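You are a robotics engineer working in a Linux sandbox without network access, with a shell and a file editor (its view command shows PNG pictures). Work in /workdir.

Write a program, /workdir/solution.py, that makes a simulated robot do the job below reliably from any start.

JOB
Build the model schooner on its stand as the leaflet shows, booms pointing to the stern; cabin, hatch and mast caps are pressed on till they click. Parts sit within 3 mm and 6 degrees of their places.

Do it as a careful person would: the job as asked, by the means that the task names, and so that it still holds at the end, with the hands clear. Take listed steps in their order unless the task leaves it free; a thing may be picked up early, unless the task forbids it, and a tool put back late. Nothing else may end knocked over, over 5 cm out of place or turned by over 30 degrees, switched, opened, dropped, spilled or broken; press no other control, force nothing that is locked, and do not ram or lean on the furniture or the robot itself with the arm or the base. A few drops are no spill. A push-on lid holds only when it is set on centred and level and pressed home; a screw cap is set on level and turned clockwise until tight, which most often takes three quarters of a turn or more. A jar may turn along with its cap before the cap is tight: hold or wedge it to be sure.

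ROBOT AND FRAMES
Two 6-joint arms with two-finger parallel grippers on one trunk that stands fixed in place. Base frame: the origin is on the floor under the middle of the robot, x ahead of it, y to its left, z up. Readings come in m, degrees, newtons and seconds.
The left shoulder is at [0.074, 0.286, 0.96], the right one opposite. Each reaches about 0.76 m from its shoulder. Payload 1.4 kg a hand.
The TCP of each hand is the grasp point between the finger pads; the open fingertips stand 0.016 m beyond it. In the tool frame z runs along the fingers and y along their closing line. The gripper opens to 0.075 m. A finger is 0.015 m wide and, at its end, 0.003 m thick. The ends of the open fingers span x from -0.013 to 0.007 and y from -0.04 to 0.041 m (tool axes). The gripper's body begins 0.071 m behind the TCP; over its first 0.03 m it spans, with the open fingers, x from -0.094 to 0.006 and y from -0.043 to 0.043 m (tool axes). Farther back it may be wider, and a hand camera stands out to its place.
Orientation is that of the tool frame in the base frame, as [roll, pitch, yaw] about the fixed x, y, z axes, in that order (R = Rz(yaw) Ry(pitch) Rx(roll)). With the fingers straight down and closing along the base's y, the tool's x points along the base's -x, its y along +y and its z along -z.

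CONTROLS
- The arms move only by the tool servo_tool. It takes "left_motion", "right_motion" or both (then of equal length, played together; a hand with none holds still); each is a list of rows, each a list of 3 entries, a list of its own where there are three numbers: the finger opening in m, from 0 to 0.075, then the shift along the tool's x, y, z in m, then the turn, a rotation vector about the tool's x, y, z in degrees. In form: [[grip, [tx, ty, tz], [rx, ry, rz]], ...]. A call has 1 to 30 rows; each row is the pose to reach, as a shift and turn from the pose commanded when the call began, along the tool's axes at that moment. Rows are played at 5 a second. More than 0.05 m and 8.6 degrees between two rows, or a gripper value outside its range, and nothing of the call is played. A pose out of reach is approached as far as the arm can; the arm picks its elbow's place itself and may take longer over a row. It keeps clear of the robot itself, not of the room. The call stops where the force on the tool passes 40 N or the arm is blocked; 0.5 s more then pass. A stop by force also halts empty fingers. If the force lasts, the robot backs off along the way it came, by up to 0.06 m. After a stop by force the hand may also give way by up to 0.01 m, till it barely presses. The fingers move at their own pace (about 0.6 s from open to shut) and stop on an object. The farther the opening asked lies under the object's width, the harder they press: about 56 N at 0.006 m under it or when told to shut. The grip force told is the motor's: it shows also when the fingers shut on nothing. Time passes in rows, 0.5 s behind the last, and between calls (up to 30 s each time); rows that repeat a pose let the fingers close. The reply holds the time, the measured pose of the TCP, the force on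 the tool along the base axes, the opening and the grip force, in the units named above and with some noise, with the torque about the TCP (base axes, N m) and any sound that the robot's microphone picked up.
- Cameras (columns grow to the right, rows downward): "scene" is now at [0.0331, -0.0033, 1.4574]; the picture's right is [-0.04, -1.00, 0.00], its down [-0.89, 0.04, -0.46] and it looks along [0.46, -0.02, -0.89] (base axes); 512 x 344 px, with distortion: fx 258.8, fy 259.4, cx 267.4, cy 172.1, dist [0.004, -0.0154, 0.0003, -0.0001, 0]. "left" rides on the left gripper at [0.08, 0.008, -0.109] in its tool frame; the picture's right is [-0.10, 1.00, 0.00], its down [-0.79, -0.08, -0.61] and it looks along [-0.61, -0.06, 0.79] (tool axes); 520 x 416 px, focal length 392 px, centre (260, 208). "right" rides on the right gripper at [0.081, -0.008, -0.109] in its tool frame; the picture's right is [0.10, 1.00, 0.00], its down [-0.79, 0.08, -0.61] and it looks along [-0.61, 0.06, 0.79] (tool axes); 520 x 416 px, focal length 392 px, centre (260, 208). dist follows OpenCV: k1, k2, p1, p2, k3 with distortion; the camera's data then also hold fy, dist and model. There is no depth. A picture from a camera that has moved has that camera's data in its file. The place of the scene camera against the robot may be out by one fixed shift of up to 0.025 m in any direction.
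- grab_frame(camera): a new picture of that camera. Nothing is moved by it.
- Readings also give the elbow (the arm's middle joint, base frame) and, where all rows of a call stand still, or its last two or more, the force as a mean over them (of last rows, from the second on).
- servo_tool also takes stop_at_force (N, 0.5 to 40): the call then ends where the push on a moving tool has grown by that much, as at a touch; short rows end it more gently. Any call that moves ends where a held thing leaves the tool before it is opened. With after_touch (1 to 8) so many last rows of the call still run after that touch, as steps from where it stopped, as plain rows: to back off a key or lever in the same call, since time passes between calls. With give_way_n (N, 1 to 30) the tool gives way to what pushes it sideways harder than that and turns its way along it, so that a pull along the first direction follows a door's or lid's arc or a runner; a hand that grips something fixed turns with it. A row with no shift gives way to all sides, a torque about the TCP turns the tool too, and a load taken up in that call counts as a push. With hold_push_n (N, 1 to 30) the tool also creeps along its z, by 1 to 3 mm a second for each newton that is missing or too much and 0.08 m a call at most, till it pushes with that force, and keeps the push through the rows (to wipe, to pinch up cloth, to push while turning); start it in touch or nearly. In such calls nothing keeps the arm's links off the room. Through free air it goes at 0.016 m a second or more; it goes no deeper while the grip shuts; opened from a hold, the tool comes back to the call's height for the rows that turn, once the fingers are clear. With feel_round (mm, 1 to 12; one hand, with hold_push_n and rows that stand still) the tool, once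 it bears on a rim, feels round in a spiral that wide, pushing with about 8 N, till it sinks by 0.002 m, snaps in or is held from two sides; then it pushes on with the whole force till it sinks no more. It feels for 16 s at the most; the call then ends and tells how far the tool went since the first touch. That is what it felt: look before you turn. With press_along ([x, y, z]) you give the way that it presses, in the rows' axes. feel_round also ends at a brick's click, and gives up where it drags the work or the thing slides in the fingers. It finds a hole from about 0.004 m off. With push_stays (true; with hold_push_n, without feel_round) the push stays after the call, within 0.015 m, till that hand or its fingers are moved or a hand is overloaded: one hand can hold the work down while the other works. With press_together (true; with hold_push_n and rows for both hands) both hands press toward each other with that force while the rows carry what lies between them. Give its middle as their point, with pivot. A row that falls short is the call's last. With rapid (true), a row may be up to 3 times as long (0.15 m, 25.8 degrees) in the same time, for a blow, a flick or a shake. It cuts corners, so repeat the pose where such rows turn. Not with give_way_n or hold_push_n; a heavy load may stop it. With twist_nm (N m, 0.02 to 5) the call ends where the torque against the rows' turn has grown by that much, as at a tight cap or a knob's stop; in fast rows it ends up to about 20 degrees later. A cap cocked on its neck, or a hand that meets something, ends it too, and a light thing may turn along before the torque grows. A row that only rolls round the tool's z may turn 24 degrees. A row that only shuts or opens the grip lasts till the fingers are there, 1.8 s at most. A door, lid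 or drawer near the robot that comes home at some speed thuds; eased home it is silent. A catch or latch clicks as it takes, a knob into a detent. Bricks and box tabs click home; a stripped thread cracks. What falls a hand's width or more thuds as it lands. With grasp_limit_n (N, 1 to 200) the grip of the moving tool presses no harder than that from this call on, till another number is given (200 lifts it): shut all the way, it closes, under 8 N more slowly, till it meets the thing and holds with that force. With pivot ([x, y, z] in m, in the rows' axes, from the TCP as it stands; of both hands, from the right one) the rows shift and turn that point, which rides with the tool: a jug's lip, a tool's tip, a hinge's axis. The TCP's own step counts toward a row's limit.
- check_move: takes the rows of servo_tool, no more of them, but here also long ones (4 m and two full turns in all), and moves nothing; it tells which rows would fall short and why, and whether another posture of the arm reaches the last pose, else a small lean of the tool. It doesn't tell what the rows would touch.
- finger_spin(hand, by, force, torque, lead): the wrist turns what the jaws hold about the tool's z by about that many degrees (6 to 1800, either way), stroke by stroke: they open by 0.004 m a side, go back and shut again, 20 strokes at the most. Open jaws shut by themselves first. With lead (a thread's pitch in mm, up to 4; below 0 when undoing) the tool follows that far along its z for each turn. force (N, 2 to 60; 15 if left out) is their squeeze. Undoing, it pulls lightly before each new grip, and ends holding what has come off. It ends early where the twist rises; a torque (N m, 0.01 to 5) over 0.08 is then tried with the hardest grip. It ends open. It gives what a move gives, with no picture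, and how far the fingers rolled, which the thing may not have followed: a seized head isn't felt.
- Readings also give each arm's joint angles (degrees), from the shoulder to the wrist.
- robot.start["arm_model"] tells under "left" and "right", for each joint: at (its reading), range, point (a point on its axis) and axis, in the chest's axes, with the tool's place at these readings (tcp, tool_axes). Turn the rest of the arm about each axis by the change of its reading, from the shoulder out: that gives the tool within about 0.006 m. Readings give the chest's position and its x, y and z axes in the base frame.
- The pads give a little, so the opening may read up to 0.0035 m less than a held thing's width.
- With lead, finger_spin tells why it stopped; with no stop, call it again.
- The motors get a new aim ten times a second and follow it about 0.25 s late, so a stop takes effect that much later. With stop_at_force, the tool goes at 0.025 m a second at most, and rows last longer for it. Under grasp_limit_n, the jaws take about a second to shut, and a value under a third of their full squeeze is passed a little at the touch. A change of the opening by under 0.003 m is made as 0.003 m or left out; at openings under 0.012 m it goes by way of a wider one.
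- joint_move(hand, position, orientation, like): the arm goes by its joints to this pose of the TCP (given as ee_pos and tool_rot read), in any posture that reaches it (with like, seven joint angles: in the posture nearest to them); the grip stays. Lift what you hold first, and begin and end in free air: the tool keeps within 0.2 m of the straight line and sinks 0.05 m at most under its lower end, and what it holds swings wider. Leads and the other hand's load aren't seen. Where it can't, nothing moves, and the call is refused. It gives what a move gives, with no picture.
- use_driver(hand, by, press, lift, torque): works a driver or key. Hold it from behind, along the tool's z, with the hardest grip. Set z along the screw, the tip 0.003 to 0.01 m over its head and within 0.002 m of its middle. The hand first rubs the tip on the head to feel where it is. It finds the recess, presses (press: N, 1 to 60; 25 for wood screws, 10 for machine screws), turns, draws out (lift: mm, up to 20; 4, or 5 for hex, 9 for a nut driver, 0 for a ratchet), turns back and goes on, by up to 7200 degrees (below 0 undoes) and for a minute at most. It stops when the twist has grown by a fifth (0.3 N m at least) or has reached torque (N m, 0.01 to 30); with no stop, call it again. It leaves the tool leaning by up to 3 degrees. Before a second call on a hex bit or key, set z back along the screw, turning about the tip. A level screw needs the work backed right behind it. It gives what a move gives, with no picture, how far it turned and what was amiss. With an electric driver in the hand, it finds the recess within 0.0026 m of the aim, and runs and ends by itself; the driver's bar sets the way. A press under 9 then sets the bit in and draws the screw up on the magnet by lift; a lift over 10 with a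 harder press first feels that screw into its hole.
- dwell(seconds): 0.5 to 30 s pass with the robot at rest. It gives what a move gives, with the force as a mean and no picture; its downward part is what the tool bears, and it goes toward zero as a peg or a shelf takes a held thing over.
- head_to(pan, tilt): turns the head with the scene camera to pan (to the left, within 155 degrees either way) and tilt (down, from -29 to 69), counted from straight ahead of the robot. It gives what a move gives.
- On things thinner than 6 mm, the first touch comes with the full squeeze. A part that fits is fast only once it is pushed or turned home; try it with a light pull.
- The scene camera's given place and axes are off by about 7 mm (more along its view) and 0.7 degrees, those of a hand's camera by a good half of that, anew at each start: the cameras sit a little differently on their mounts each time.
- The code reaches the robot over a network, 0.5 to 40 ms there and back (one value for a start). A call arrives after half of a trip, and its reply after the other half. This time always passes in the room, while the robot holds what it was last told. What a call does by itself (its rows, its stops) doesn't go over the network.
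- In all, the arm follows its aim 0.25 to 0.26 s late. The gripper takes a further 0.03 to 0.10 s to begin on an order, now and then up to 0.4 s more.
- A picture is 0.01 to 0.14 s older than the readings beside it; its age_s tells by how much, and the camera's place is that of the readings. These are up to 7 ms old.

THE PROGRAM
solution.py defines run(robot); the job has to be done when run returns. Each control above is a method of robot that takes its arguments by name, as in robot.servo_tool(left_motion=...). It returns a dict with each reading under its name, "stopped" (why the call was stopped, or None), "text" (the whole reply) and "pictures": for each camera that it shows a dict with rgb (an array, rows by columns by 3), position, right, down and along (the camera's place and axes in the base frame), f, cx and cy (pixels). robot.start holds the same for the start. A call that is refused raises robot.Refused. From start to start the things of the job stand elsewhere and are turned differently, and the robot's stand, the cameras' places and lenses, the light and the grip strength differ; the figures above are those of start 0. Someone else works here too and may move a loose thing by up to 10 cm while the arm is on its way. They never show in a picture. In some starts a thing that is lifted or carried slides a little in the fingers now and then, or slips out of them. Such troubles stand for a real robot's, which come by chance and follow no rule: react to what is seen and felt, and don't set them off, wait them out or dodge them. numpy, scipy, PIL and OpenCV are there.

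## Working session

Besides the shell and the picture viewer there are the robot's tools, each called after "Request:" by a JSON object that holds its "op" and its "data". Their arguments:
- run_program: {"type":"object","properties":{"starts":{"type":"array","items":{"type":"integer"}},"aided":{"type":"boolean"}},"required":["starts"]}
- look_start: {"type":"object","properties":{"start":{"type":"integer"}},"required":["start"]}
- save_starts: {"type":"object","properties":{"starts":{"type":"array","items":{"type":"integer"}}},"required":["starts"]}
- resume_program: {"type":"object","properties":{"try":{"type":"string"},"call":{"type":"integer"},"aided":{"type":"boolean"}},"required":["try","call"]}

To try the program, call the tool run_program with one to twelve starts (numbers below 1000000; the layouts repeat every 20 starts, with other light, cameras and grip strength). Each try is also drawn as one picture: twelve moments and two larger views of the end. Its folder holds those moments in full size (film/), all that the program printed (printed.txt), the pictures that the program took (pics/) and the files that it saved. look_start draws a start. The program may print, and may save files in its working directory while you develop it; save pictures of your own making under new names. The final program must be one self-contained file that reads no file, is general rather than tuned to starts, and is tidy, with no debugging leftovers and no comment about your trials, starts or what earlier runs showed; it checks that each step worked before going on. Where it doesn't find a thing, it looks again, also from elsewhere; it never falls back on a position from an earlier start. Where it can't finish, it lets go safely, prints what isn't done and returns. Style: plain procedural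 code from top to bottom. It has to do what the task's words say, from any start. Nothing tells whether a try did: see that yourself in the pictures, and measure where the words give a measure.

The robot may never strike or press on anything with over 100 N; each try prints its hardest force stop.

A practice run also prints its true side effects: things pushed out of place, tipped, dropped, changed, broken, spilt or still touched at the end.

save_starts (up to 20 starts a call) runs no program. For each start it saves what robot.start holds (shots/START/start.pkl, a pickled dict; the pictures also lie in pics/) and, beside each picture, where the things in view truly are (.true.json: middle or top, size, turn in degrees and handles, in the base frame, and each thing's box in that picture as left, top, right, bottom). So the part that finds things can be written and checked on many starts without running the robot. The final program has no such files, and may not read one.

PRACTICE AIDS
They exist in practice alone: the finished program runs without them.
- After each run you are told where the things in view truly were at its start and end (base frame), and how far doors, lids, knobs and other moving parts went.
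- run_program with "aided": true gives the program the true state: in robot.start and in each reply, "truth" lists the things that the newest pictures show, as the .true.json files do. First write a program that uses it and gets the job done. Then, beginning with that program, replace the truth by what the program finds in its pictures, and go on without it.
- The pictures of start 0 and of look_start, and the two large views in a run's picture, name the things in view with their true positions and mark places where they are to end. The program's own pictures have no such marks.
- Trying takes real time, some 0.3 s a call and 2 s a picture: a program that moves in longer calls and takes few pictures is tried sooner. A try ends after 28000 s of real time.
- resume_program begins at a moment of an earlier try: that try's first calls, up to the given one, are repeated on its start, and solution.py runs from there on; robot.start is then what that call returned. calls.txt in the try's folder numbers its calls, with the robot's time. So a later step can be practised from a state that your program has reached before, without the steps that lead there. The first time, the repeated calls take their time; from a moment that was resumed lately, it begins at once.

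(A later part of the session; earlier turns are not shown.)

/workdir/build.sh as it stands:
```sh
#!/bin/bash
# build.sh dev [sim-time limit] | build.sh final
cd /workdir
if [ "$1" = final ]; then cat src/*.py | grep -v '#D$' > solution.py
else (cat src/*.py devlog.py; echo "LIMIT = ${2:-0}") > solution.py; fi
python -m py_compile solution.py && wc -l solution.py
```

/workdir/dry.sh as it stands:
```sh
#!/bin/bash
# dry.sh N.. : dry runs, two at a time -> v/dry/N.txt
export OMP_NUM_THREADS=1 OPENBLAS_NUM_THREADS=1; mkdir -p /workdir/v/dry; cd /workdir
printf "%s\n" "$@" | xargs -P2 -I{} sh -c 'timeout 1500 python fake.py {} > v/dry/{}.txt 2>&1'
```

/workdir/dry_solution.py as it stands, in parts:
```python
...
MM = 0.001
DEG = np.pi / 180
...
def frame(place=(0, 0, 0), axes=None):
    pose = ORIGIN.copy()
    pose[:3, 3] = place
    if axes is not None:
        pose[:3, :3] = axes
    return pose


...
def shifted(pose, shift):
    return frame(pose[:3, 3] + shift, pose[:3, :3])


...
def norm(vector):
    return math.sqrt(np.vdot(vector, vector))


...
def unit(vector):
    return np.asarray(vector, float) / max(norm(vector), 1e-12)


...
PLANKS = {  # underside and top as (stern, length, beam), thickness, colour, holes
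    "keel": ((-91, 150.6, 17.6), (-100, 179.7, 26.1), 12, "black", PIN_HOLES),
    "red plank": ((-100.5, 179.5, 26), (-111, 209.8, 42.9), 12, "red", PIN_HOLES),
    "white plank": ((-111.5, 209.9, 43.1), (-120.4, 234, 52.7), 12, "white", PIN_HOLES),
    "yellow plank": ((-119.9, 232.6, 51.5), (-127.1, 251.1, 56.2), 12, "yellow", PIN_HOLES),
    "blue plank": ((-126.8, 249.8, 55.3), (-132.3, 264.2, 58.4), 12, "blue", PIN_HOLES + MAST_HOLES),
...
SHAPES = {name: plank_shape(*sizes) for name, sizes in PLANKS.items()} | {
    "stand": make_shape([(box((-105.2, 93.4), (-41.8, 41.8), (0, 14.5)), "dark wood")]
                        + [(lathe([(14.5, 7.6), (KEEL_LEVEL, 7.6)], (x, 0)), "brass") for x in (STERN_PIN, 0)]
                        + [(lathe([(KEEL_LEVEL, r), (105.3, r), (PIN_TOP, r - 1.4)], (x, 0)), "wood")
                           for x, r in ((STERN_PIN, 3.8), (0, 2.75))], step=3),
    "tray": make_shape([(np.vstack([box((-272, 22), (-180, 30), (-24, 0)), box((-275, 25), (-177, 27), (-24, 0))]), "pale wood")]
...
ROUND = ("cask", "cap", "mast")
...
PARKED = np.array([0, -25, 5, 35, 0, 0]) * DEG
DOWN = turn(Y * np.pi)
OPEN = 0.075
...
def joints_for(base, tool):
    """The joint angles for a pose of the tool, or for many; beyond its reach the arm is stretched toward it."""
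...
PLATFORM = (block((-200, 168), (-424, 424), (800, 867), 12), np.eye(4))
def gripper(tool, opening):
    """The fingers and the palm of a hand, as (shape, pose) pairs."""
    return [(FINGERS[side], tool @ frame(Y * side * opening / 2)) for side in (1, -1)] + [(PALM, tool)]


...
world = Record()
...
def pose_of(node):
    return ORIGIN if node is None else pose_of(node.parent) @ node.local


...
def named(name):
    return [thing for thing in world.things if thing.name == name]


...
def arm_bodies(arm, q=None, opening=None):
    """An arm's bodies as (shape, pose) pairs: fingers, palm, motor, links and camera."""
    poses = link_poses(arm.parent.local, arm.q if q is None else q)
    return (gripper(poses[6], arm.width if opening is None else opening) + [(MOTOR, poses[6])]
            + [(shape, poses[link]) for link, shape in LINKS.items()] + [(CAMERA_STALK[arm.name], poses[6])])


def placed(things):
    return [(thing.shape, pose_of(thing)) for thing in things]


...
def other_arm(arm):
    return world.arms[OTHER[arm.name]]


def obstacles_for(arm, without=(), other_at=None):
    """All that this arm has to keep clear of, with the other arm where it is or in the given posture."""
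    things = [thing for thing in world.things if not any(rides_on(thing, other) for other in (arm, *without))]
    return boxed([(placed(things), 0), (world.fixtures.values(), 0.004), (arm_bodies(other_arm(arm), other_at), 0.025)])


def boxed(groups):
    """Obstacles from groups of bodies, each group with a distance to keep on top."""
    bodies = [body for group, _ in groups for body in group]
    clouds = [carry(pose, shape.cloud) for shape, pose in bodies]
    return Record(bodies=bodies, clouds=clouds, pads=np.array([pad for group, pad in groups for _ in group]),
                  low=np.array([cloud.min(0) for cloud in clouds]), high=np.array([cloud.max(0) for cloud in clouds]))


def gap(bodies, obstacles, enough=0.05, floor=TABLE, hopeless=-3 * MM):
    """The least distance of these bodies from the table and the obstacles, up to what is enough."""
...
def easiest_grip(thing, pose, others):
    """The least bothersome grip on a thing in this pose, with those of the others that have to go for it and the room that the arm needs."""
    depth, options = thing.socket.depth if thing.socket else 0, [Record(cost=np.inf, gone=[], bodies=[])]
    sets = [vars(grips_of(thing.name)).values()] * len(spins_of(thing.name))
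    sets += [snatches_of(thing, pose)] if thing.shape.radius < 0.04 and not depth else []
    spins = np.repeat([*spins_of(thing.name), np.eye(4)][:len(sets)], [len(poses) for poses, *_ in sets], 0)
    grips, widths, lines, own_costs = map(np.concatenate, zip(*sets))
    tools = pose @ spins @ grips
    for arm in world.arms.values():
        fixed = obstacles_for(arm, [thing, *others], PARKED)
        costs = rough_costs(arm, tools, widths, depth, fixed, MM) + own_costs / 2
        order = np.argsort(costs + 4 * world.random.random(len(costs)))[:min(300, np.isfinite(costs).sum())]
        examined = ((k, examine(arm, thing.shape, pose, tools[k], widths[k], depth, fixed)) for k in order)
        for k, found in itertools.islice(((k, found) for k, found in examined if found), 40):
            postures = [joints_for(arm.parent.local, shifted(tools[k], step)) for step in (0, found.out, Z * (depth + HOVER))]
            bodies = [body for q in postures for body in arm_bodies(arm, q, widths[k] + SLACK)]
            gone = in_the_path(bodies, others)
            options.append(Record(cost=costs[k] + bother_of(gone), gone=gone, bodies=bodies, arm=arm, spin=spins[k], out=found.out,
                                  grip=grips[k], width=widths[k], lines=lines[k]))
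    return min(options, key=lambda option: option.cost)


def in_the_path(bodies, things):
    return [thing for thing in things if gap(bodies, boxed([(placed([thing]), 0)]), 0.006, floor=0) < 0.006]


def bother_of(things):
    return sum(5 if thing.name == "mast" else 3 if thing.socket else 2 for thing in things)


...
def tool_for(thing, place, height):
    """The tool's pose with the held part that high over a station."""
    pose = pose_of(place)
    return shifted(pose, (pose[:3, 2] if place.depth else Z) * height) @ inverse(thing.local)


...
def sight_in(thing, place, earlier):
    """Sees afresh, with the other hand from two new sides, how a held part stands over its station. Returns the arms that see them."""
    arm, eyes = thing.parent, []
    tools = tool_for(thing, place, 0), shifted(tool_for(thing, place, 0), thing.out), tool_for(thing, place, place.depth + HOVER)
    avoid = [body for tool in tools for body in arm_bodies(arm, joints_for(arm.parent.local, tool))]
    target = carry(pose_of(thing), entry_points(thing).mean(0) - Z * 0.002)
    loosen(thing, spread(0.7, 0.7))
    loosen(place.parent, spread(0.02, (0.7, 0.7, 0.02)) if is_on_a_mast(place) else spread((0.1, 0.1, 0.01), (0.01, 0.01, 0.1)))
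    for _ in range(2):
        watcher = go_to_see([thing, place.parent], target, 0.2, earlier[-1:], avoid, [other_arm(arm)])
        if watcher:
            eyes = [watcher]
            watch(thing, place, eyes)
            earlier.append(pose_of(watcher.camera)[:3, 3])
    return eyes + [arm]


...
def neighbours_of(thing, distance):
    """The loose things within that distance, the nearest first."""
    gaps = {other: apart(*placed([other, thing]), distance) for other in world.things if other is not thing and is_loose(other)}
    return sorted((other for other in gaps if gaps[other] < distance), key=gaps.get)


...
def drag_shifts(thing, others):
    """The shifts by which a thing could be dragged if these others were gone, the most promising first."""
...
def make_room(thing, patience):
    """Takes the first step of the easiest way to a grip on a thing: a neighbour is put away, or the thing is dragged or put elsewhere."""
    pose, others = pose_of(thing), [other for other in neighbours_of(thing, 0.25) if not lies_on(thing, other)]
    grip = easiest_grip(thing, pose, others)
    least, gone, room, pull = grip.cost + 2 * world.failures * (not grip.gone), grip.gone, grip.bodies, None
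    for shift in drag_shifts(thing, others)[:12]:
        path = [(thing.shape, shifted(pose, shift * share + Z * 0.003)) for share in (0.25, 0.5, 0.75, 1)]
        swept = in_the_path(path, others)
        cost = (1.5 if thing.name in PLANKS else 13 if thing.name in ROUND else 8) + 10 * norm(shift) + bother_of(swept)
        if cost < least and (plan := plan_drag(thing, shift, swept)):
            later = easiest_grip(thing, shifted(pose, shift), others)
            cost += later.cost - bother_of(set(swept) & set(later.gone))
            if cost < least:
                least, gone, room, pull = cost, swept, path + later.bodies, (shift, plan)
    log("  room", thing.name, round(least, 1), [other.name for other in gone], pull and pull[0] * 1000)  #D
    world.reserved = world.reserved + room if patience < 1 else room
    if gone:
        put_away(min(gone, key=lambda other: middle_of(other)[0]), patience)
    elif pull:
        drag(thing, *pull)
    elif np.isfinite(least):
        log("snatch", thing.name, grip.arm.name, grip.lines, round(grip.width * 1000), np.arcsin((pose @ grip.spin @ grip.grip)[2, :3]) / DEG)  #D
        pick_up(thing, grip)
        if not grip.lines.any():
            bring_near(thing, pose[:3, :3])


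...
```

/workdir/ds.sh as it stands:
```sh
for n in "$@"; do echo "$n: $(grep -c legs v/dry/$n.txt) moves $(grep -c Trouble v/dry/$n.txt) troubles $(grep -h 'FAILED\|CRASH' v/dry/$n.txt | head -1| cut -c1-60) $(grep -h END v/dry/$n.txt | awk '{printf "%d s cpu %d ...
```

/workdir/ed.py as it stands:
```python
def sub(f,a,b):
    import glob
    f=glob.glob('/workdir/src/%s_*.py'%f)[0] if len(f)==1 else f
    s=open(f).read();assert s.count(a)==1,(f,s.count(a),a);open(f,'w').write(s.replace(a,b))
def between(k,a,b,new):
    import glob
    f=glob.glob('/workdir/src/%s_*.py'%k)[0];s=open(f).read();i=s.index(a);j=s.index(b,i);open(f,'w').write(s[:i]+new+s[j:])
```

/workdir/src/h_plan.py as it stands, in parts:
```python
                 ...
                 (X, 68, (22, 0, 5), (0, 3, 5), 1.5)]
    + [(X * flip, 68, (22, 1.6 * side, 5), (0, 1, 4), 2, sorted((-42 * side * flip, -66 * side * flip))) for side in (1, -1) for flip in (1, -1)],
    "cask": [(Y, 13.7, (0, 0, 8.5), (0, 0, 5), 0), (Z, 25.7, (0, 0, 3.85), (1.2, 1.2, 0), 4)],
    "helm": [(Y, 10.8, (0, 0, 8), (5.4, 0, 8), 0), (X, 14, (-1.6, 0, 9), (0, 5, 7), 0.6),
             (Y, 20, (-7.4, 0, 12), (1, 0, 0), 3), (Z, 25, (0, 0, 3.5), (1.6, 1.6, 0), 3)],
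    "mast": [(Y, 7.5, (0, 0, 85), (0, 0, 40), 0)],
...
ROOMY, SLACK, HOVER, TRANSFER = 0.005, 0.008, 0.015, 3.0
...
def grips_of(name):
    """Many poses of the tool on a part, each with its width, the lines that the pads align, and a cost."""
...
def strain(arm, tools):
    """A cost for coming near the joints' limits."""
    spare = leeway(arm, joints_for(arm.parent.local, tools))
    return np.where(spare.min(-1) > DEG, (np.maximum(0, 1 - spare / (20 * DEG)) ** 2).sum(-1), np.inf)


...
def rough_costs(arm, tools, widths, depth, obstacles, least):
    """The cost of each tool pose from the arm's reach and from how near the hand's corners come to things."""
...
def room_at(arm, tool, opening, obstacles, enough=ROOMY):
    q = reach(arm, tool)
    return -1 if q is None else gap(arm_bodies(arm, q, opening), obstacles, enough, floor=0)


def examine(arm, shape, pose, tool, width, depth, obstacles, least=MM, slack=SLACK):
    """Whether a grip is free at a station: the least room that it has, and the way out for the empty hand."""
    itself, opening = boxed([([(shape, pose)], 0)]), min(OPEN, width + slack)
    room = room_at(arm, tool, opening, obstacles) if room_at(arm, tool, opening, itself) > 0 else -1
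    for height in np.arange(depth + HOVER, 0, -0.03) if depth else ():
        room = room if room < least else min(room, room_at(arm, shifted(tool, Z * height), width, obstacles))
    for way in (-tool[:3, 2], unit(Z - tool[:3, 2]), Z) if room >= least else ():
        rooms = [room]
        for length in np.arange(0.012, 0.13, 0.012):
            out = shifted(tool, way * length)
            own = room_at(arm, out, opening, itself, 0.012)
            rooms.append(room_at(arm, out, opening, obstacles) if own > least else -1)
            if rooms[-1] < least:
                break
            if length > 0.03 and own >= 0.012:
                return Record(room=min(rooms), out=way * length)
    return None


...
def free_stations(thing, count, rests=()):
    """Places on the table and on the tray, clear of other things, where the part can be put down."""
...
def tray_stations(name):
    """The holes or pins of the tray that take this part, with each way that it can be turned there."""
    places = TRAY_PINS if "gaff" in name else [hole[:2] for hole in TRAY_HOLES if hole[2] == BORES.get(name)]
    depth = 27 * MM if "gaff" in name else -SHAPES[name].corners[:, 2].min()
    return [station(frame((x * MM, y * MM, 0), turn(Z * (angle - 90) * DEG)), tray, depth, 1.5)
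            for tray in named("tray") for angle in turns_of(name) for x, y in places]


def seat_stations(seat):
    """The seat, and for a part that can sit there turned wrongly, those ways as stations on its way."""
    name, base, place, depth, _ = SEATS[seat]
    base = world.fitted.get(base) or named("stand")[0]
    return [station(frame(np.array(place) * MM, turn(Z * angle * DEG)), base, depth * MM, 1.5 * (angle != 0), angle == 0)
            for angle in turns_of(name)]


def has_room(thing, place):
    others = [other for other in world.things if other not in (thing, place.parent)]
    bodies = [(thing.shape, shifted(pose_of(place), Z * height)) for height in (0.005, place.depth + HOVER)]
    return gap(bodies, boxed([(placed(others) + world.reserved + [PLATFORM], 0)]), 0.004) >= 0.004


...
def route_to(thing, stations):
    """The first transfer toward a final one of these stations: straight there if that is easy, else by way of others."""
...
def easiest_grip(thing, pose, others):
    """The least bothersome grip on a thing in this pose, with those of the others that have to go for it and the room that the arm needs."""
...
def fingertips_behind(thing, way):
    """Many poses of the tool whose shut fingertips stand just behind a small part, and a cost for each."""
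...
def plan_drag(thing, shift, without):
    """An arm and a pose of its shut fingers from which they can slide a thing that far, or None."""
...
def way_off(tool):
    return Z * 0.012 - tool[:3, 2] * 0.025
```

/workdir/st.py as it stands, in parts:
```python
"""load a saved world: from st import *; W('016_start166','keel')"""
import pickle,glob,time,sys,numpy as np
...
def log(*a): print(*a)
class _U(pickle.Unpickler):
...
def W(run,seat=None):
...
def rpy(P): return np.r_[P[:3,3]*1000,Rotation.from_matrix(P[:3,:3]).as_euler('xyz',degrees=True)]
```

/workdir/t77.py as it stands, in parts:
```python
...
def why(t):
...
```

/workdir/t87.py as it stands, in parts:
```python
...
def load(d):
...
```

```bash
cd /workdir; for n in 8 10 15 0 53 47; do echo == $n; grep -v "^Trouble: there" v/dry/$n.txt | cut -c1-130 | tail -22 | head -14; done
```

```text
== 8
 510 snatch helm left [False False False] 20 [  5.7  -1.  -84.2]
 520 helm left legs 1  value 3.7 width 20.2 tilt 6 to [280.5  82.5 745.4]
FORGET helm
 531   room helm 4.4 [] None
 531 snatch helm left [False False False] 20 [ 26.7  -0.4 -63.3]
 541 helm left legs 1  value 3.8 width 20.1 tilt 27 to [298.9 169.5 745.4]
FORGET helm
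 551   room helm 4.4 [] None
 551 snatch helm right [False False False] 20 [-28.   -1.4 -61.9]
 568 helm right legs 1  value 3.8 width 20.0 tilt 28 to [361.1 175.1 745.4]
FORGET helm
 578   room helm 4.4 [] None
 578 snatch helm right [False False False] 20 [-20.7  -0.7 -69.2]
 588 helm right legs 1  value 3.7 width 20.0 tilt 21 to [310.  201.9 745.4]
== 10
 484 snatch helm left [False False False] 21 [ -4.1   0.2 -85.9]
 497 helm left legs 1  value 3.7 width 20.9 tilt 4 to [364.9 -63.  745.6]
FORGET helm
 510   room helm 4.3 [] None
 510 snatch helm left [False False False] 20 [ -0.9  -0.6 -88.9]
 519 helm left legs 1  value 3.7 width 20.1 tilt 1 to [472.3 326.6 745.6]
FORGET helm
 533   room helm 4.4 [] None
 533 snatch helm left [False False False] 21 [ -7.    0.8 -82.9]
 543 helm left legs 1  value 3.7 width 20.5 tilt 7 to [442.9 260.7 745.6]
FORGET helm
 554   room helm 4.4 [] None
 554 snatch helm left [False False False] 21 [-15.9  -0.6 -74.1]
 563 helm left legs 1  value 3.7 width 20.6 tilt 16 to [344.  253.4 745.6]
== 15
 501 snatch helm left [False False False] 20 [ -9.3   1.7 -80.5]
 511 helm left legs 1  value 3.7 width 20.0 tilt 10 to [404.2 265.7 745.4]
FORGET helm
 521   room helm 4.4 [] None
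 521 snatch helm left [False False False] 20 [-13.5  -2.  -76.4]
 529 helm left legs 1  value 3.8 width 19.9 tilt 14 to [504.  307.3 745.4]
FORGET helm
 542   room helm 4.4 [] None
 542 snatch helm left [False False False] 21 [ 10.5  -0.5 -79.4]
 556 helm left legs 1  value 3.7 width 20.8 tilt 11 to [285.  399.6 745.4]
FORGET helm
 571   room helm 4.4 [] None
 571 snatch helm left [False False False] 20 [ 21.4  -0.4 -68.6]
 580 helm left legs 1  value 3.8 width 20.0 tilt 21 to [276.7 364.1 745.4]
== 0
 846 small gaff right legs 1  value 3.7 width 13.7 tilt 61 to [421.8 -59.1 865.2]
 894 jib right legs 1  value 6.1 width 2.2 tilt 1 to [ 421.7 -110.1  837. ]
Trouble: the jib doesn't go there as it is held
 910 jib right legs 1  value 3.7 width 2.2 tilt 1 to [ 421.7 -110.1  837. ]
Trouble: the jib doesn't go there as it is held
 911 jib right legs 1  value 3.7 width 2.2 tilt 1 to [ 421.7 -110.1  837. ]
Trouble: the jib doesn't go there as it is held
 912 jib right legs 1  value 3.7 width 2.2 tilt 1 to [ 421.7 -110.1  837. ]
Trouble: the jib doesn't go there as it is held
 913 jib right legs 1  value 3.7 width 2.2 tilt 1 to [ 421.7 -110.1  837. ]
Trouble: the jib doesn't go there as it is held
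 914 jib right legs 1  value 3.7 width 2.2 tilt 1 to [ 421.7 -110.1  837. ]
Trouble: the jib doesn't go there as it is held
 915 jib right legs 1  value 3.7 width 2.2 tilt 1 to [ 421.7 -110.1  837. ]
== 53
=== layout 53
   8 site [399.    6.6] -81 4.4
   8 cask right legs 1  value 7.8 width 13.7 tilt 36 to [ 405.8 -390.4  771.5]
  37 cask left legs 1  value 8.1 width 13.7 tilt 53 to [486.5 213.6 747.5]
  68 stand right legs 1  value 3.0 width 5.5 tilt 8 to [399.    6.6 740. ]
  98 keel left legs 1  value 3.6 width 26.1 tilt 11 to [399.1   6.6 767. ]
 138 red plank right legs 1  value 4.7 width 42.9 tilt 48 to [399.1   6.6 779. ]
 181   room white plank inf [] None
 181   room white plank inf [] None
 181   room white plank inf [] None
 181   room white plank inf [] None
 181   room white plank inf [] None
 181   room white plank inf [] None
 181   room white plank inf [] None
== 47
  58 cask right legs 1  value 4.8 width 13.7 tilt 1 to [ 332.1 -297.9  764.2]
  94 keel right legs 1  value 3.8 width 26.1 tilt 28 to [448.8  50.1 767. ]
 138 red plank right legs 1  value 4.4 width 42.9 tilt 19 to [448.8  50.1 779. ]
 180 white plank left legs 2  value 9.8 width 52.7 tilt 48 to [391.7 -86.6 740. ]
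 216 white plank right legs 1  value 3.7 width 52.7 tilt 35 to [448.8  50.1 791. ]
 265 yellow plank left legs 1  value 3.9 width 56.2 tilt 16 to [448.8  50.1 803. ]
 306 blue plank left legs 1  value 3.8 width 58.4 tilt 11 to [448.8  50.1 815. ]
 338 deck left legs 2  value 14.1 width 50.2 tilt 16 to [337.9 323.9 740. ]
 369 deck left legs 1  value 4.1 width 59.0 tilt 13 to [448.8  50.1 827. ]
 404 cabin left legs 1  value 3.5 width 33.5 tilt 6 to [425.3 118.2 837. ]
 434   room hatch inf [] None
 434   room hatch inf [] None
 434   room hatch inf [] None
 434   room hatch inf [] None
```

```bash
cd /workdir; export OMP_NUM_THREADS=1 OPENBLAS_NUM_THREADS=1; grep -m3 helm v/dry/8.txt v/dry/10.txt v/dry/15.txt; cat > t90.py <<'EOF'
from t77 import *
W('v/dry/8.pkl');t=named('helm')[0];why(t)
for n in ('helm','bowsprit','jib','cabin','cask','large gaff','deck'):
    g=grips_of(n);it=boxed([([(SHAPES[n],np.eye(4))],0)]);r=np.array([gap(gripper(p,min(OPEN,w+SLACK)),it,.005,floor=-1) for p,w in zip(g.poses[::5],g.widths[::5])])
    print(n,[(round(w*1000,1),int((r[g.widths[::5]==w]<=0).sum()),int((g.widths[::5]==w).sum())) for w in np.unique(g.widths)])
W('v/dry/0.pkl');t=named('jib')[0];a=t.parent;pl=seat_stations('jib')[0];T=tool_for(t,pl,0)
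for w in (t.width,t.width+SLACK): print(room_at(a,T,w,obstacles_for(a)),room_at(a,T,w,obstacles_for(a,[t],PARKED)),[(o.name,round(room_at(a,T,w,boxed([(placed([o]),0)]))*1000,1)) for o in world.things if o is not t and room_at(a,T,w,boxed([(placed([o]),0)]))<.004])
print(other_arm(a).q/DEG)
W('v/dry/53.pkl');why(named('white plank')[0])
W('v/dry/47.pkl');why(named('hatch')[0])
EOF
python t90.py | sed 's/np.float64//g'
```

```text
v/dry/8.txt:  99   room helm 4.1 [] None
v/dry/8.txt:  99 snatch helm left [False False False] 21 [ -8.9  -0.5 -81. ]
v/dry/8.txt: 111 helm left legs 1  value 3.7 width 21.1 tilt 9 to [304.5 185.9 745.4]
v/dry/10.txt: 386   room helm 4.3 [] None
v/dry/10.txt: 386 snatch helm right [False False False] 20 [-15.4  -0.  -74.6]
v/dry/10.txt: 396 helm right legs 1  value 3.7 width 20.0 tilt 15 to [ 356.5 -195.8  745.6]
v/dry/15.txt: 109   room helm 4.2 [] None
v/dry/15.txt: 109 snatch helm right [False False False] 20 [ -5.9  -0.1 -84.1]
v/dry/15.txt: 127 helm right legs 1  value 3.7 width 20.2 tilt 6 to [284.2  89.2 745.4]
helm [300.6 134.4 745.4  19.9  89.3 154. ] 0 tray [ 500.7 -119.7  763.7    0.     0.1    1.2] leaflet [661.9 117.1 740.2   0.   -0.   -1.1] site [527.4  83.9 740.   -0.    0.  -69.3]
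left [88, 0] 0
right [100, 0] 0
helm [((10.8), 0, 117), ((14.0), 0, 348), ((25.0), 0, 86)]
bowsprit [((9.5), 0, 445), ((9.9), 0, 230), ((10.1), 0, 438), ((68.0), 0, 853)]
jib [((2.2), 0, 188), ((10.8), 1, 531)]
cabin [((17.8), 0, 615), ((33.5), 0, 725), ((37.8), 0, 729)]
cask [((13.7), 0, 254), ((25.7), 0, 179)]
large gaff [((13.7), 299, 1171)]
deck [((50.2), 0, 458), ((56.6), 0, 387), ((57.2), 0, 495), ((59.0), 0, 400)]
-0.0016009270573957074 -0.0016009270573957074 [('mast', (1.4)), ('small gaff', (-1.6))]
0.0021843037861841563 0.0021843037861841563 [('small gaff', (2.2))]
[ -0. -25.   5.  35.  -0.   0.]
white plank [786.  341.  740.   -0.   -0.  132.5] 0 tray [ 621.2 -273.5  763.9    0.    -0.     4.4] leaflet [740.7  -9.8 740.2  -0.   -0.    5.7] site [399.1   6.6 740.   -0.    0.  -81. ]
left [0, 0] 0
right [0, 0] 0
hatch [ 170.3 -239.3  740.2   -1.    -0.9  -82.2] 0 tray [ 470.6 -248.5  764.    -0.     0.1    1.8] leaflet [637.2   5.2 740.2  -0.    0.   -1.2] site [448.8  50.1 740.   -0.    0.  -71. ]
left [667, 0] 0
right [2411, 92] 2
```

```bash
cd /workdir; export OMP_NUM_THREADS=1 OPENBLAS_NUM_THREADS=1; grep -h "of 20.0 " runs/01[5-7]*/printed.txt | cut -c1-60 | head -20; cat > t90.py <<'EOF'
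from t77 import *
W('v/dry/47.pkl');t=named('hatch')[0]
others=[o for o in neighbours_of(t,.25)]
a=world.arms['right']
for s in drag_shifts(t,others)[:3]:
    T,c=fingertips_behind(t,unit(s));s1=np.isfinite(strain(a,frame(Z*.01)@T));s2=s1&np.isfinite(strain(a,frame(s-Z*.003)@T))
    ob=obstacles_for(a,[t,*others],PARKED)
    r=s2&np.isfinite(rough_costs(a,frame(Z*.002)@T,0*c,0,ob,0))
    print(s*1000,s1.sum(),s2.sum(),r.sum())
    rows=[]
    for x in T[r]:
        rows.append([min(room_at(a,shifted(x,st),0,ob) for st in (0,s,Z*.01,way_off(x)))*1000,*[room_at(a,shifted(x,st),0,boxed([([b],0)]),.02)*1000 for b in (PLATFORM,placed(named('tray'))[0]) for st in (0,s,way_off(x))],*(Rotation.from_matrix(x[:3,:3]@DOWN).as_euler('xyz')/DEG)])
    print(np.array(sorted(rows)[::-1][:5]))
print([ (k,np.array(x['centre'])*1000) for k,x in enumerate(pickle.load(open('v/layouts.pkl','rb'))[7]) if 'hatch' in x['name']])
EOF
python t90.py | sed 's/np.float64//g'
```

```text
 894   width 18.0 of 20.0 moved [-1.1  0.6 -1.2]
2124   width 18.0 of 20.0 moved [-0.1  0.5 -0.9]
 639   width 18.2 of 20.0 moved [-1.2  1.4 -1.4]
1430   width 18.0 of 20.0 moved [ 0.5 -0.2 -0.2]
 574   width 18.2 of 20.0 moved [-1.6  0.2  0. ]
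[  0. 140.   0.] 2681 2166 34
[[  3.3   8.5   8.5  15.8   3.3  20.   12.9  36.5  -6.8  82. ]
 [  3.2   7.2   7.2  15.4   3.2  20.   12.8  36.3 -10.8  81.3]
 [  1.8   9.    8.2  14.2   1.8  16.8  11.5  36.4 -23.9  89.7]
 [  1.2   9.2   9.2  15.8   1.2  20.   13.1  36.6  -2.3  81.5]
 [  1.2   6.8   6.1  13.9   1.2  12.3  11.4  35.1 -26.9  91.9]]
[  0. 100.   0.] 2715 2283 34
[[  1.9  12.8  12.8  15.8   1.9  20.   12.1  38.7 -12.3  86.7]
 [  1.3   5.3   5.3  14.8   4.2  20.   13.4  33.9  -9.   86.2]
 [  0.9  15.5  15.5  16.7   0.9  20.   11.9  39.9  -9.   88.6]
 [  0.9  11.5  11.5  16.6   0.9  20.   12.7  38.   -2.3  82.2]
 [  0.2  10.7  10.7  16.5   0.2  15.2  11.4  41.4 -21.1  77.9]]
[ 0. 60.  0.] 2637 2340 56
[[  3.2   7.9   7.9  14.7   3.2   5.4  14.8 -34.9  -7.7 -89.4]
 [  2.6   8.9   8.9  15.2   2.6   2.9  12.5  36.8 -13.2  91.6]
 [  2.3   8.3   8.3  15.    2.9   2.3  14.8 -35.1   0.7 -88.6]
 [  2.    6.    6.   15.    3.    2.7  15.3 -34.1  -1.7 -85.4]
 [  1.8   7.8   7.8  15.4   1.8   2.2  12.4  38.2 -10.6  75.1]]
[(15, array([ 186., -243.,  746.]))]
```

```bash
cd /workdir; export OMP_NUM_THREADS=1 OPENBLAS_NUM_THREADS=1; python - <<'EOF'
from ed import *
sub('h','(Y, 20, (-7.4, 0, 12), (1, 0, 0), 3)','(Y, 20.8, (-7.6, 0, 12.4), (1, 0, 0), 3)')
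sub('h','for height in np.arange(depth + HOVER, 0, -0.03) if depth else ():','for height in (*np.arange(depth + HOVER, 0, -0.03), 0) if depth else ():')
EOF
cat > t90.py <<'EOF'
from t77 import *
print(np.unique(grips_of('helm').widths,return_counts=True))
W('v/dry/47.pkl');t=named('hatch')[0]
others=[o for o in neighbours_of(t,.25)]
for s in drag_shifts(t,others):
    print(s*1000,plan_drag(t,s,[]) is not None,easiest_grip(t,shifted(pose_of(t),s),others).cost)
EOF
python t90.py | sed 's/np.float64//g'
```

```text
(array([0., 0., 0., 0.]), array([ 582, 1739, 2429,  431]))
[  0. 140.   0.] False 0.5696654736091319
[  0. 100.   0.] False 0.5735867954862514
[ 0. 60.  0.] False 0.54121018276591
[ 95.  164.5   0. ] False 0.34224347132835253
[ 0. 30.  0.] False 5.979210828632693
```

```bash
cd /workdir; export OMP_NUM_THREADS=1 OPENBLAS_NUM_THREADS=1; python - <<'EOF'
from ed import *
between('j','''        cost = (1.5 if thing.name in PLANKS else 13''','''            if cost < least:
                least, gone''','''        cost = (1.5 if thing.name in PLANKS else 13 if thing.name in ROUND else 8) + 10 * norm(shift)
        plan = cost + bother_of(swept) < least and (plan_drag(thing, shift, swept) or plan_drag(thing, shift, others))
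        if plan:
            path += bodies_along(*plan, (0, shift / 2, shift, way_off(plan[1])), 0)
            swept, later = in_the_path(path, others), easiest_grip(thing, shifted(pose, shift), others)
            cost += later.cost + bother_of(set(swept) - set(later.gone))
''')
sub('h','''            postures = [joints_for(arm.parent.local, shifted(tools[k], step)) for step in (0, found.out, Z * (depth + HOVER))]
            bodies = [body for q in postures for body in arm_bodies(arm, q, widths[k] + SLACK)]
''','''            bodies = bodies_along(arm, tools[k], (0, found.out, Z * (depth + HOVER)), widths[k] + SLACK)
''')
sub('h','''def in_the_path(''','''def bodies_along(arm, tool, steps, opening):
    """The arm's bodies at each of these steps from a pose of the tool."""
    return [body for step in steps for body in arm_bodies(arm, joints_for(arm.parent.local, shifted(tool, step)), opening)]


def in_the_path(''')
sub('i','''    tools = tool_for(thing, place, 0), shifted(tool_for(thing, place, 0), thing.out), tool_for(thing, place, place.depth + HOVER)
    avoid = [body for tool in tools for body in arm_bodies(arm, joints_for(arm.parent.local, tool))]
''','''    avoid = bodies_along(arm, tool_for(thing, place, 0), (0, thing.out, Z * (place.depth + HOVER)), arm.width)
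''')
EOF
./build.sh dev 0; cp solution.py dry_solution.py; FAST=1 timeout 570 ./dry.sh 47 0 8 10 15 20 21 22 23 25 26 28 30 31 32 34; ./ds.sh 47 0 8 10 15 20 21 22 23 25 26 28 30 31 32 34
```

```text
3080 solution.py
47: 27 moves 2 troubles  981 s cpu 93 fitted 19
0: 29 moves 2 troubles  984 s cpu 79 fitted 19
8: 31 moves 2 troubles  1064 s cpu 87 fitted 19
10: 20 moves 10 troubles FAILED ('bowsprit',) 619 s cpu 131 fitted 9
15: 24 moves 1 troubles  824 s cpu 48 fitted 19
20: 26 moves 0 troubles  866 s cpu 52 fitted 19
21: 25 moves 2 troubles  884 s cpu 48 fitted 19
22: 25 moves 2 troubles  890 s cpu 57 fitted 19
23: 24 moves 1 troubles  842 s cpu 58 fitted 19
25: 22 moves 1 troubles  774 s cpu 43 fitted 19
26: 28 moves 1 troubles  956 s cpu 55 fitted 19
28: 24 moves 0 troubles  840 s cpu 45 fitted 19
30: 26 moves 2 troubles  911 s cpu 55 fitted 19
31: 24 moves 1 troubles  816 s cpu 65 fitted 19
32: 27 moves 1 troubles  934 s cpu 53 fitted 19
34: 23 moves 0 troubles  791 s cpu 42 fitted 19
```

```bash
cd /workdir; export OMP_NUM_THREADS=1 OPENBLAS_NUM_THREADS=1; grep -v "^Trouble: there" v/dry/10.txt | cut -c1-130 | tail -42 | head -30; grep "helm\|bowsprit" v/dry/8.txt | cut -c1-120; python t77.py 10 bowsprit
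```

```text
   8 stand right legs 1  value 3.1 width 5.5 tilt 31 to [475.8   7.3 740. ]
  32 keel right legs 2  value 7.2 width 26.1 tilt 17 to [ 302.7 -102.6  740. ]
  57 keel left legs 1  value 3.6 width 26.1 tilt 16 to [475.9   7.3 767. ]
  96 red plank right legs 1  value 5.0 width 42.9 tilt 48 to [475.9   7.3 779. ]
 136   room white plank 2.1 [] [-30.   0.   0.]
 164 white plank left legs 2  value 7.4 width 52.7 tilt 13 to [283.6 -23.4 740. ]
 196 white plank left legs 1  value 3.8 width 52.7 tilt 16 to [475.9   7.3 791. ]
 226 yellow plank left legs 1  value 3.8 width 56.2 tilt 16 to [475.9   7.3 803. ]
 257 blue plank left legs 1  value 3.9 width 58.4 tilt 16 to [475.9   7.3 815. ]
 287 deck left legs 1  value 4.3 width 59.0 tilt 18 to [475.9   7.3 827. ]
 318 cabin right legs 1  value 4.8 width 33.5 tilt 34 to [446.7  73.1 837. ]
 353 hatch right legs 1  value 4.7 width 27.5 tilt 16 to [475.9   7.3 837. ]
 386 helm left legs 1  value 6.3 width 20.8 tilt 31 to [429.5 112.  837. ]
 426   room bowsprit 1.4 [] None
 426 snatch bowsprit right [ True  True False] 10 [ -4.1  -0.7 -85.8]
 441 bowsprit right legs 4 lean value 28.2 width 9.9 tilt 4 to [264.2  48.8 764.2]
 453   room bowsprit 1.4 [] None
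 453 snatch bowsprit left [ True  True False] 10 [  4.2  -0.  -85.8]
 470 bowsprit left legs 4  value 27.2 width 9.9 tilt 4 to [470.1 260.8 745.7]
 484   room bowsprit 1.3 [] None
 484 snatch bowsprit left [ True  True False] 10 [ -0.  -0. -90.]
 492 bowsprit left legs 4  value 28.3 width 9.9 tilt 0 to [342.7 327.9 745.7]
 505   room bowsprit 1.3 [] None
 505 snatch bowsprit left [ True  True False] 10 [ -0.  -0. -90.]
 513 bowsprit left legs 4  value 27.2 width 9.9 tilt 0 to [296.6 -90.7 745.7]
 531   room bowsprit 1.4 [] None
 531 snatch bowsprit left [ True  True False] 10 [ -0.  -0. -90.]
 539 bowsprit left legs 4  value 27.4 width 9.9 tilt 0 to [388.  235.3 745.7]
 552   room bowsprit 1.3 [] None
 552 snatch bowsprit left [ True  True False] 10 [ -0.  -0. -90.]
  99 helm left legs 1  value 7.8 width 20.8 tilt 38 to [ 360.8 -122.7  763.8]
 439 helm left legs 1  value 3.9 width 14.0 tilt 29 to [486.9 191.  837. ]
 468 bowsprit left legs 3  value 21.1 width 68.0 tilt 1 to [567.  -20.8 837. ]
 500 bowsprit left legs 2  value 12.7 width 68.0 tilt 43 to [352.3 422.6 749.1]
 526 bowsprit left legs 1  value 5.7 width 10.1 tilt 32 to [566.9 -20.8 837. ]
bowsprit [425.6 226.4 760.7  90.    3.  -10. ] 0 tray [ 512.2 -330.6  764.    -0.     0.1   -3.6] leaflet [683.1 -66.  740.2   0.    0.   -0.5] site [475.9   7.3 740.   -0.    0.  -66.1]
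left [1977, 1723, ('stand', 1515), ('red plank', 1443), ('blue plank', 1345), ('yellow plank', 1239), ('deck', 1519), ('white plank', 1284), ('keel', 1686), ('cabin', 1640), ('helm', 1720)] 599
right [1618, 163, ('stand', 58), ('red plank', 96), ('blue plank', 161), ('yellow plank', 138), ('deck', 134), ('white plank', 50), ('keel', 80), ('cabin', 159), ('helm', 141)] 0
```

```bash
cd /workdir; export OMP_NUM_THREADS=1 OPENBLAS_NUM_THREADS=1; cat > t90.py <<'EOF'
import st
from st import *
import collections
W('v/dry/10.pkl');t=named('bowsprit')[0];t.local=shifted(pose_of(t),-Z*.015);t.parent=None
ex=st.examine;C=collections.Counter()
def ex2(arm,shape,pose,tool,width,depth,*a):
    r=ex(arm,shape,pose,tool,width,depth,*a);C[(bool(r),round(width*1000),round(depth*1000),tuple(rpy(pose).astype(int).tolist()) if depth else 0)]+=1;return r
st.examine=ex2
pr=st.plan_route
def pr2(thing,stations,legs,*a):
    C.clear();r=pr(thing,stations,legs,*a);print('legs',legs,len(stations),r and r.value,sum(C.values()),C.most_common(6));return r
st.plan_route=pr2
print(len(world.reserved),[has_room(t,s) for s in seat_stations('bowsprit')+tray_stations('bowsprit')])
route_to(t,seat_stations('bowsprit'))
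world.reserved=[]
print([has_room(t,s) for s in seat_stations('bowsprit')+tray_stations('bowsprit')])
for k in range(2):
  r=route_to(t,seat_stations('bowsprit'))
  if r: print(*[rpy(pose_of(w)) for w in r.way],sep='\n')
EOF
python t90.py | sed 's/np.float64//g;s/np.//g'
```

```text
24 [True, True, True, True, False_, True, True, False_, True, True, False_, True, True, False_, True, True]
legs 1 2 None 0 []
legs 3 49 None 41 [((True, 10, 0, 0), 12), ((False, 10, 9, (521, -95, 836, 0, 0, 23)), 9), ((False, 68, 0, 0), 3), ((False, 68, 9, (521, -95, 836, 0, 0, 23)), 3), ((True, 10, 9, (521, -95, 836, 0, 0, 23)), 2), ((False, 10, 9, (521, -95, 836, 0, 0, -66)), 1)]
legs 4 153 None 48 [((True, 10, 0, 0), 20), ((False, 10, 9, (521, -95, 836, 0, 0, 23)), 9), ((False, 10, 9, (521, -95, 836, 0, 0, -66)), 6), ((False, 68, 0, 0), 3), ((False, 68, 9, (521, -95, 836, 0, 0, 23)), 3), ((True, 10, 9, (521, -95, 836, 0, 0, 23)), 2)]
[True, True, True, True, False_, True, True, False_, True, True, False_, True, True, False_, True, True]
legs 1 2 None 0 []
legs 3 49 None 58 [((True, 10, 0, 0), 18), ((False, 10, 9, (521, -95, 836, 0, 0, 23)), 9), ((True, 10, 9, (521, -95, 836, 0, 0, 23)), 6), ((False, 10, 9, (521, -95, 836, 0, 0, -66)), 5), ((False, 10, 0, 0), 5), ((False, 68, 0, 0), 3)]
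legs 4 153 None 53 [((True, 10, 0, 0), 19), ((False, 10, 9, (521, -95, 836, 0, 0, 23)), 9), ((False, 10, 9, (521, -95, 836, 0, 0, -66)), 5), ((True, 10, 9, (521, -95, 836, 0, 0, 23)), 4), ((False, 68, 0, 0), 3), ((False, 68, 9, (521, -95, 836, 0, 0, 23)), 3)]
legs 1 2 None 0 []
legs 3 49 None 46 [((True, 10, 0, 0), 18), ((False, 10, 9, (521, -95, 836, 0, 0, 23)), 9), ((True, 10, 9, (521, -95, 836, 0, 0, 23)), 6), ((False, 68, 0, 0), 3), ((False, 68, 9, (521, -95, 836, 0, 0, 23)), 3), ((False, 10, 9, (521, -95, 836, 0, 0, -66)), 2)]
legs 4 153 None 48 [((True, 10, 0, 0), 18), ((False, 10, 9, (521, -95, 836, 0, 0, 23)), 9), ((False, 10, 9, (521, -95, 836, 0, 0, -66)), 5), ((True, 10, 9, (521, -95, 836, 0, 0, 23)), 4), ((False, 68, 0, 0), 4), ((False, 68, 9, (521, -95, 836, 0, 0, 23)), 3)]
```

```bash
cd /workdir; export OMP_NUM_THREADS=1 OPENBLAS_NUM_THREADS=1; cat > t90.py <<'EOF'
from st import *
W('v/dry/10.pkl');t=named('bowsprit')[0];t.local=shifted(pose_of(t),-Z*.015);t.parent=None;world.reserved=[]
g=grips_of('bowsprit');S=free_stations(t,56)+[s for s in seat_stations('bowsprit')+tray_stations('bowsprit') if has_room(t,s)]
ob={a:obstacles_for(a,[t],PARKED) for a in world.arms.values()}
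F=np.array([np.hstack([np.isfinite(rough_costs(a,pose_of(s)@g.poses,g.widths,s.depth,ob[a],MM)) for a in ob]) for s in S]);w=np.tile(g.widths,2)
up=np.array([pose_of(s)[2,2]>.9 for s in S]);U=F[up].any(0)
for s,f in zip(S,F):
    side=abs(pose_of(s)[2,1])>.9
    print(rpy(pose_of(s)).astype(int),round(s.depth*1000),f.sum(),(f&(w>.06)).sum(),'->up',*( [(f&U&(w>.06)).sum(),(f&U&(w<.06)).sum()] if side else []))
EOF
python t90.py | sed 's/np.float64//g;s/np.//g' | cut -c1-80 | awk 'NR<=42 || NR>56'
```

```text
[ 453 -156  749    0    9  135] 0 856 54 ->up
[316  80 749   0   9 152] 0 805 188 ->up
[ 387  278  749    0    9 -166] 0 562 125 ->up
[ 408 -223  749    0    9 -152] 0 506 139 ->up
[ 400 -249  749    0    9   59] 0 520 116 ->up
[439 235 749   0   9  -6] 0 448 112 ->up
[ 374  -51  749    0    9 -133] 0 843 175 ->up
[472 333 749   0   9 153] 0 447 84 ->up
[ 444 -166  749    0    9  -30] 0 463 26 ->up
[ 489 -241  749    0    8  -29] 0 324 14 ->up
[ 558 -218  749    0    9 -123] 0 133 54 ->up
[ 431  241  749    0    9 -122] 0 850 64 ->up
[ 576  130  749    0    9 -147] 0 80 46 ->up
[425 258 749   0   9  63] 0 865 78 ->up
[455 368 745  90   2  29] 0 71 32 ->up 3 0
[366 373 745  90   3 -65] 0 102 25 ->up 0 9
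[402 355 745  90   3 142] 0 22 0 ->up 0 0
[ 525  366  745   90    3 -140] 0 50 11 ->up 0 0
[347 324 745  90   3 120] 0 137 76 ->up 3 0
[ 321 -147  745   90    3 -108] 0 114 49 ->up 0 1
[ 428 -244  745   89    3    0] 0 86 28 ->up 0 0
[438 329 745  90   3 -87] 0 137 25 ->up 0 9
[ 291   -6  745   90    3 -111] 0 175 56 ->up 0 10
[ 393 -206  745   90    3  -10] 0 118 55 ->up 0 0
[ 302 -141  745   90    3  -58] 0 152 24 ->up 0 1
[ 302  184  745   90    3 -130] 0 149 29 ->up 0 5
[ 370 -221  745   90    2   -1] 0 120 57 ->up 0 0
[337 290 745  90   3 110] 0 181 77 ->up 3 9
[ 458 -202  745  -90    2   88] 0 87 27 ->up 0 0
[426 210 745 -90   3 156] 0 121 66 ->up 0 20
[ 340 -115  745  -90    3   92] 0 229 113 ->up 0 15
[316  35 745 -90   2 134] 0 268 92 ->up 1 21
[ 368 -139  745  -90    2   89] 0 149 43 ->up 0 3
[ 380  -94  745  -90    2 -144] 0 255 104 ->up 0 24
[ 317 -128  745  -90    3  -44] 0 270 121 ->up 1 6
[580 124 745 -90   3 155] 0 23 9 ->up 0 0
[ 313  202  745  -90    3 -139] 0 193 81 ->up 1 21
[434 331 745 -90   2 147] 0 137 82 ->up 0 20
[ 365  163  745  -90    3 -142] 0 120 0 ->up 0 21
[ 312 -100  745  -90    2  151] 0 149 39 ->up 1 18
[ 319 -226  745  -90    3   59] 0 187 104 ->up 0 1
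[ 344  -59  745  -89    2 -127] 0 263 101 ->up 1 25
[521 -95 836   0   0 -66] 9 221 104 ->up
[521 -95 836   0   0  23] 9 549 213 ->up
[521 -95 836   0   0 113] 9 274 260 ->up
[ 521  -95  836    0    0 -156] 9 875 405 ->up
[ 372 -321  764    0    0  -93] 9 270 86 ->up
[ 317 -323  764    0    0  -93] 9 220 46 ->up
[ 372 -321  764    0    0   -3] 9 297 234 ->up
[ 317 -323  764    0    0   -3] 9 296 216 ->up
[ 372 -321  764    0    0   86] 9 510 109 ->up
[ 317 -323  764    0    0   86] 9 223 59 ->up
[ 372 -321  764    0    0  176] 9 279 214 ->up
[ 317 -323  764    0    0  176] 9 232 174 ->up
```

```bash
cd /workdir; export OMP_NUM_THREADS=1 OPENBLAS_NUM_THREADS=1; cat >> t90.py <<'EOF'
print('XX')
P=np.tile(g.poses,(2,1,1));ang=np.degrees(np.arctan2(-P[:,1,2],-P[:,2,2]))  # hand toward +Y from the part's up
camup=P[:,2,0]>0
bins=np.arange(20,101,4)
print('XX',bins)
def H(name,f):
    for cu in (True,False): print('XX',name,'cam up' if cu else 'cam dn',np.histogram(ang[f&(w>.06)&(camup==cu)],bins)[0])
H('all ',np.ones(len(w),bool))
H('side',F[[pose_of(s)[2,1]>.9 for s in S]].any(0))
H('rest',F[[pose_of(s)[2,2]>.9 and not s.depth for s in S]].any(0))
H('tray',F[[bool(s.depth) and s.parent.name=='tray' for s in S]].any(0))
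H('seat',F[[bool(s.depth) and s.parent.name=='deck' for s in S]].any(0))
EOF
python t90.py | grep XX
```

```text
XX
XX [ 20  24  28  32  36  40  44  48  52  56  60  64  68  72  76  80  84  88  92  96 100]
XX all  cam up [ 20  14  18   4  16 104 294 204 220 242 202 162   6  16  14  18  16  10  12  16]
XX all  cam dn [ 32  20  18  10  16 172 230 282 216 228 306  90   8   8  14  30  12  14  18  20]
XX side cam up [ 0  0  0  0  0  0  2  0  0  8  8 10  0  0  0  4  8  4  2  2]
XX side cam dn [ 0  0  0  0  0  0  0 38 22 17 23 12  0  0  4  6  2  4 10  4]
XX rest cam up [6 6 2 0 2 0 0 0 0 0 0 0 0 0 0 0 0 0 0 0]
XX rest cam dn [ 6  4  2  2  4 38 22 16  1  0  0  0  0  0  0  0  0  0  0  0]
XX tray cam up [ 5  4  2  0  2 19 18 12  5  0  0  0  0  0  0  0  0  0  0  0]
XX tray cam dn [ 4  3  1  1  2 21 15 12 17 11  0  0  0  0  0  0  0  0  0  0]
XX seat cam up [ 2  0  0  0  0  2 18 13 16 23 18 18  0  0  0  0  0  0  0  0]
XX seat cam dn [ 13   7   3   1   5 107 110  35   9  24  40   6   2   2   3   5   2   2   0   0]
```

```bash
cd /workdir; export OMP_NUM_THREADS=1 OPENBLAS_NUM_THREADS=1; python - <<'EOF'
from ed import *
sub('h','(X * flip, 68, (22, 1.6 * side, 5), (0, 1, 4), 2, sorted((-42 * side * flip, -66 * side * flip)))','(X * flip, 68, (22, 1.8 * side, 8.5), (0, 0.7, 1.2), 2.5, sorted((-44 * side * flip, -62 * side * flip)))')
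EOF
cat >> t90.py <<'EOF'
for sg in (1,-1):
  k=F[[pose_of(s)[2,1]*sg>.9 for s in S]].any(0)&U&(w>.06);print('XX both',k.sum(),np.sort(np.tile(g.costs,2)[k])[:20])
for k in range(3):
  r=route_to(t,seat_stations('bowsprit'));print('XX',r and (r.value,[round(x.depth*1000) for x in r.way]))
EOF
python t90.py | grep XX
```

```text
XX
XX [ 20  24  28  32  36  40  44  48  52  56  60  64  68  72  76  80  84  88  92  96 100]
XX all  cam up [ 20  14  18   4  16  12 348 280 274 276 178  12   6  16  14  18  16  10  12  16]
XX all  cam dn [ 32  20  18  10  16  16 340 288 270 328 136   8   8   8  14  30  12  14  18  20]
XX side cam up [0 0 0 0 0 0 0 0 0 0 0 0 0 0 0 4 8 4 2 2]
XX side cam dn [ 0  0  0  0  0  0  0  0  2  0  0  0  0  0  4  6  2  4 10  4]
XX rest cam up [6 6 2 0 2 0 0 0 0 0 0 0 0 0 0 0 0 0 0 0]
XX rest cam dn [  6   4   2   2   4   4 106  66   7   0   0   0   0   0   0   0   0   0   0   0]
XX tray cam up [ 5  4  2  0  2  1 75 57 12  0  0  0  0  0  0  0  0  0  0  0]
XX tray cam dn [ 4  3  1  1  2  2 61 43 70 65  7  0  0  0  0  0  0  0  0  0]
XX seat cam up [ 2  0  0  0  0  0 74 58 43 64 40  2  0  0  0  0  0  0  0  0]
XX seat cam dn [ 13   7   3   1   5  10 225 101  44  93  34   0   2   2   3   5   2   2   0   0]
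XX both 3 [3.5 3.5 3.7]
XX both 19 [3.7 4.1 4.6 4.6 4.6 4.6 4.7 4.7 4.7 4.7 4.7 4.7 4.8 4.8 4.8 4.8 4.8 4.8 4.8]
XX None
XX None
XX None
```

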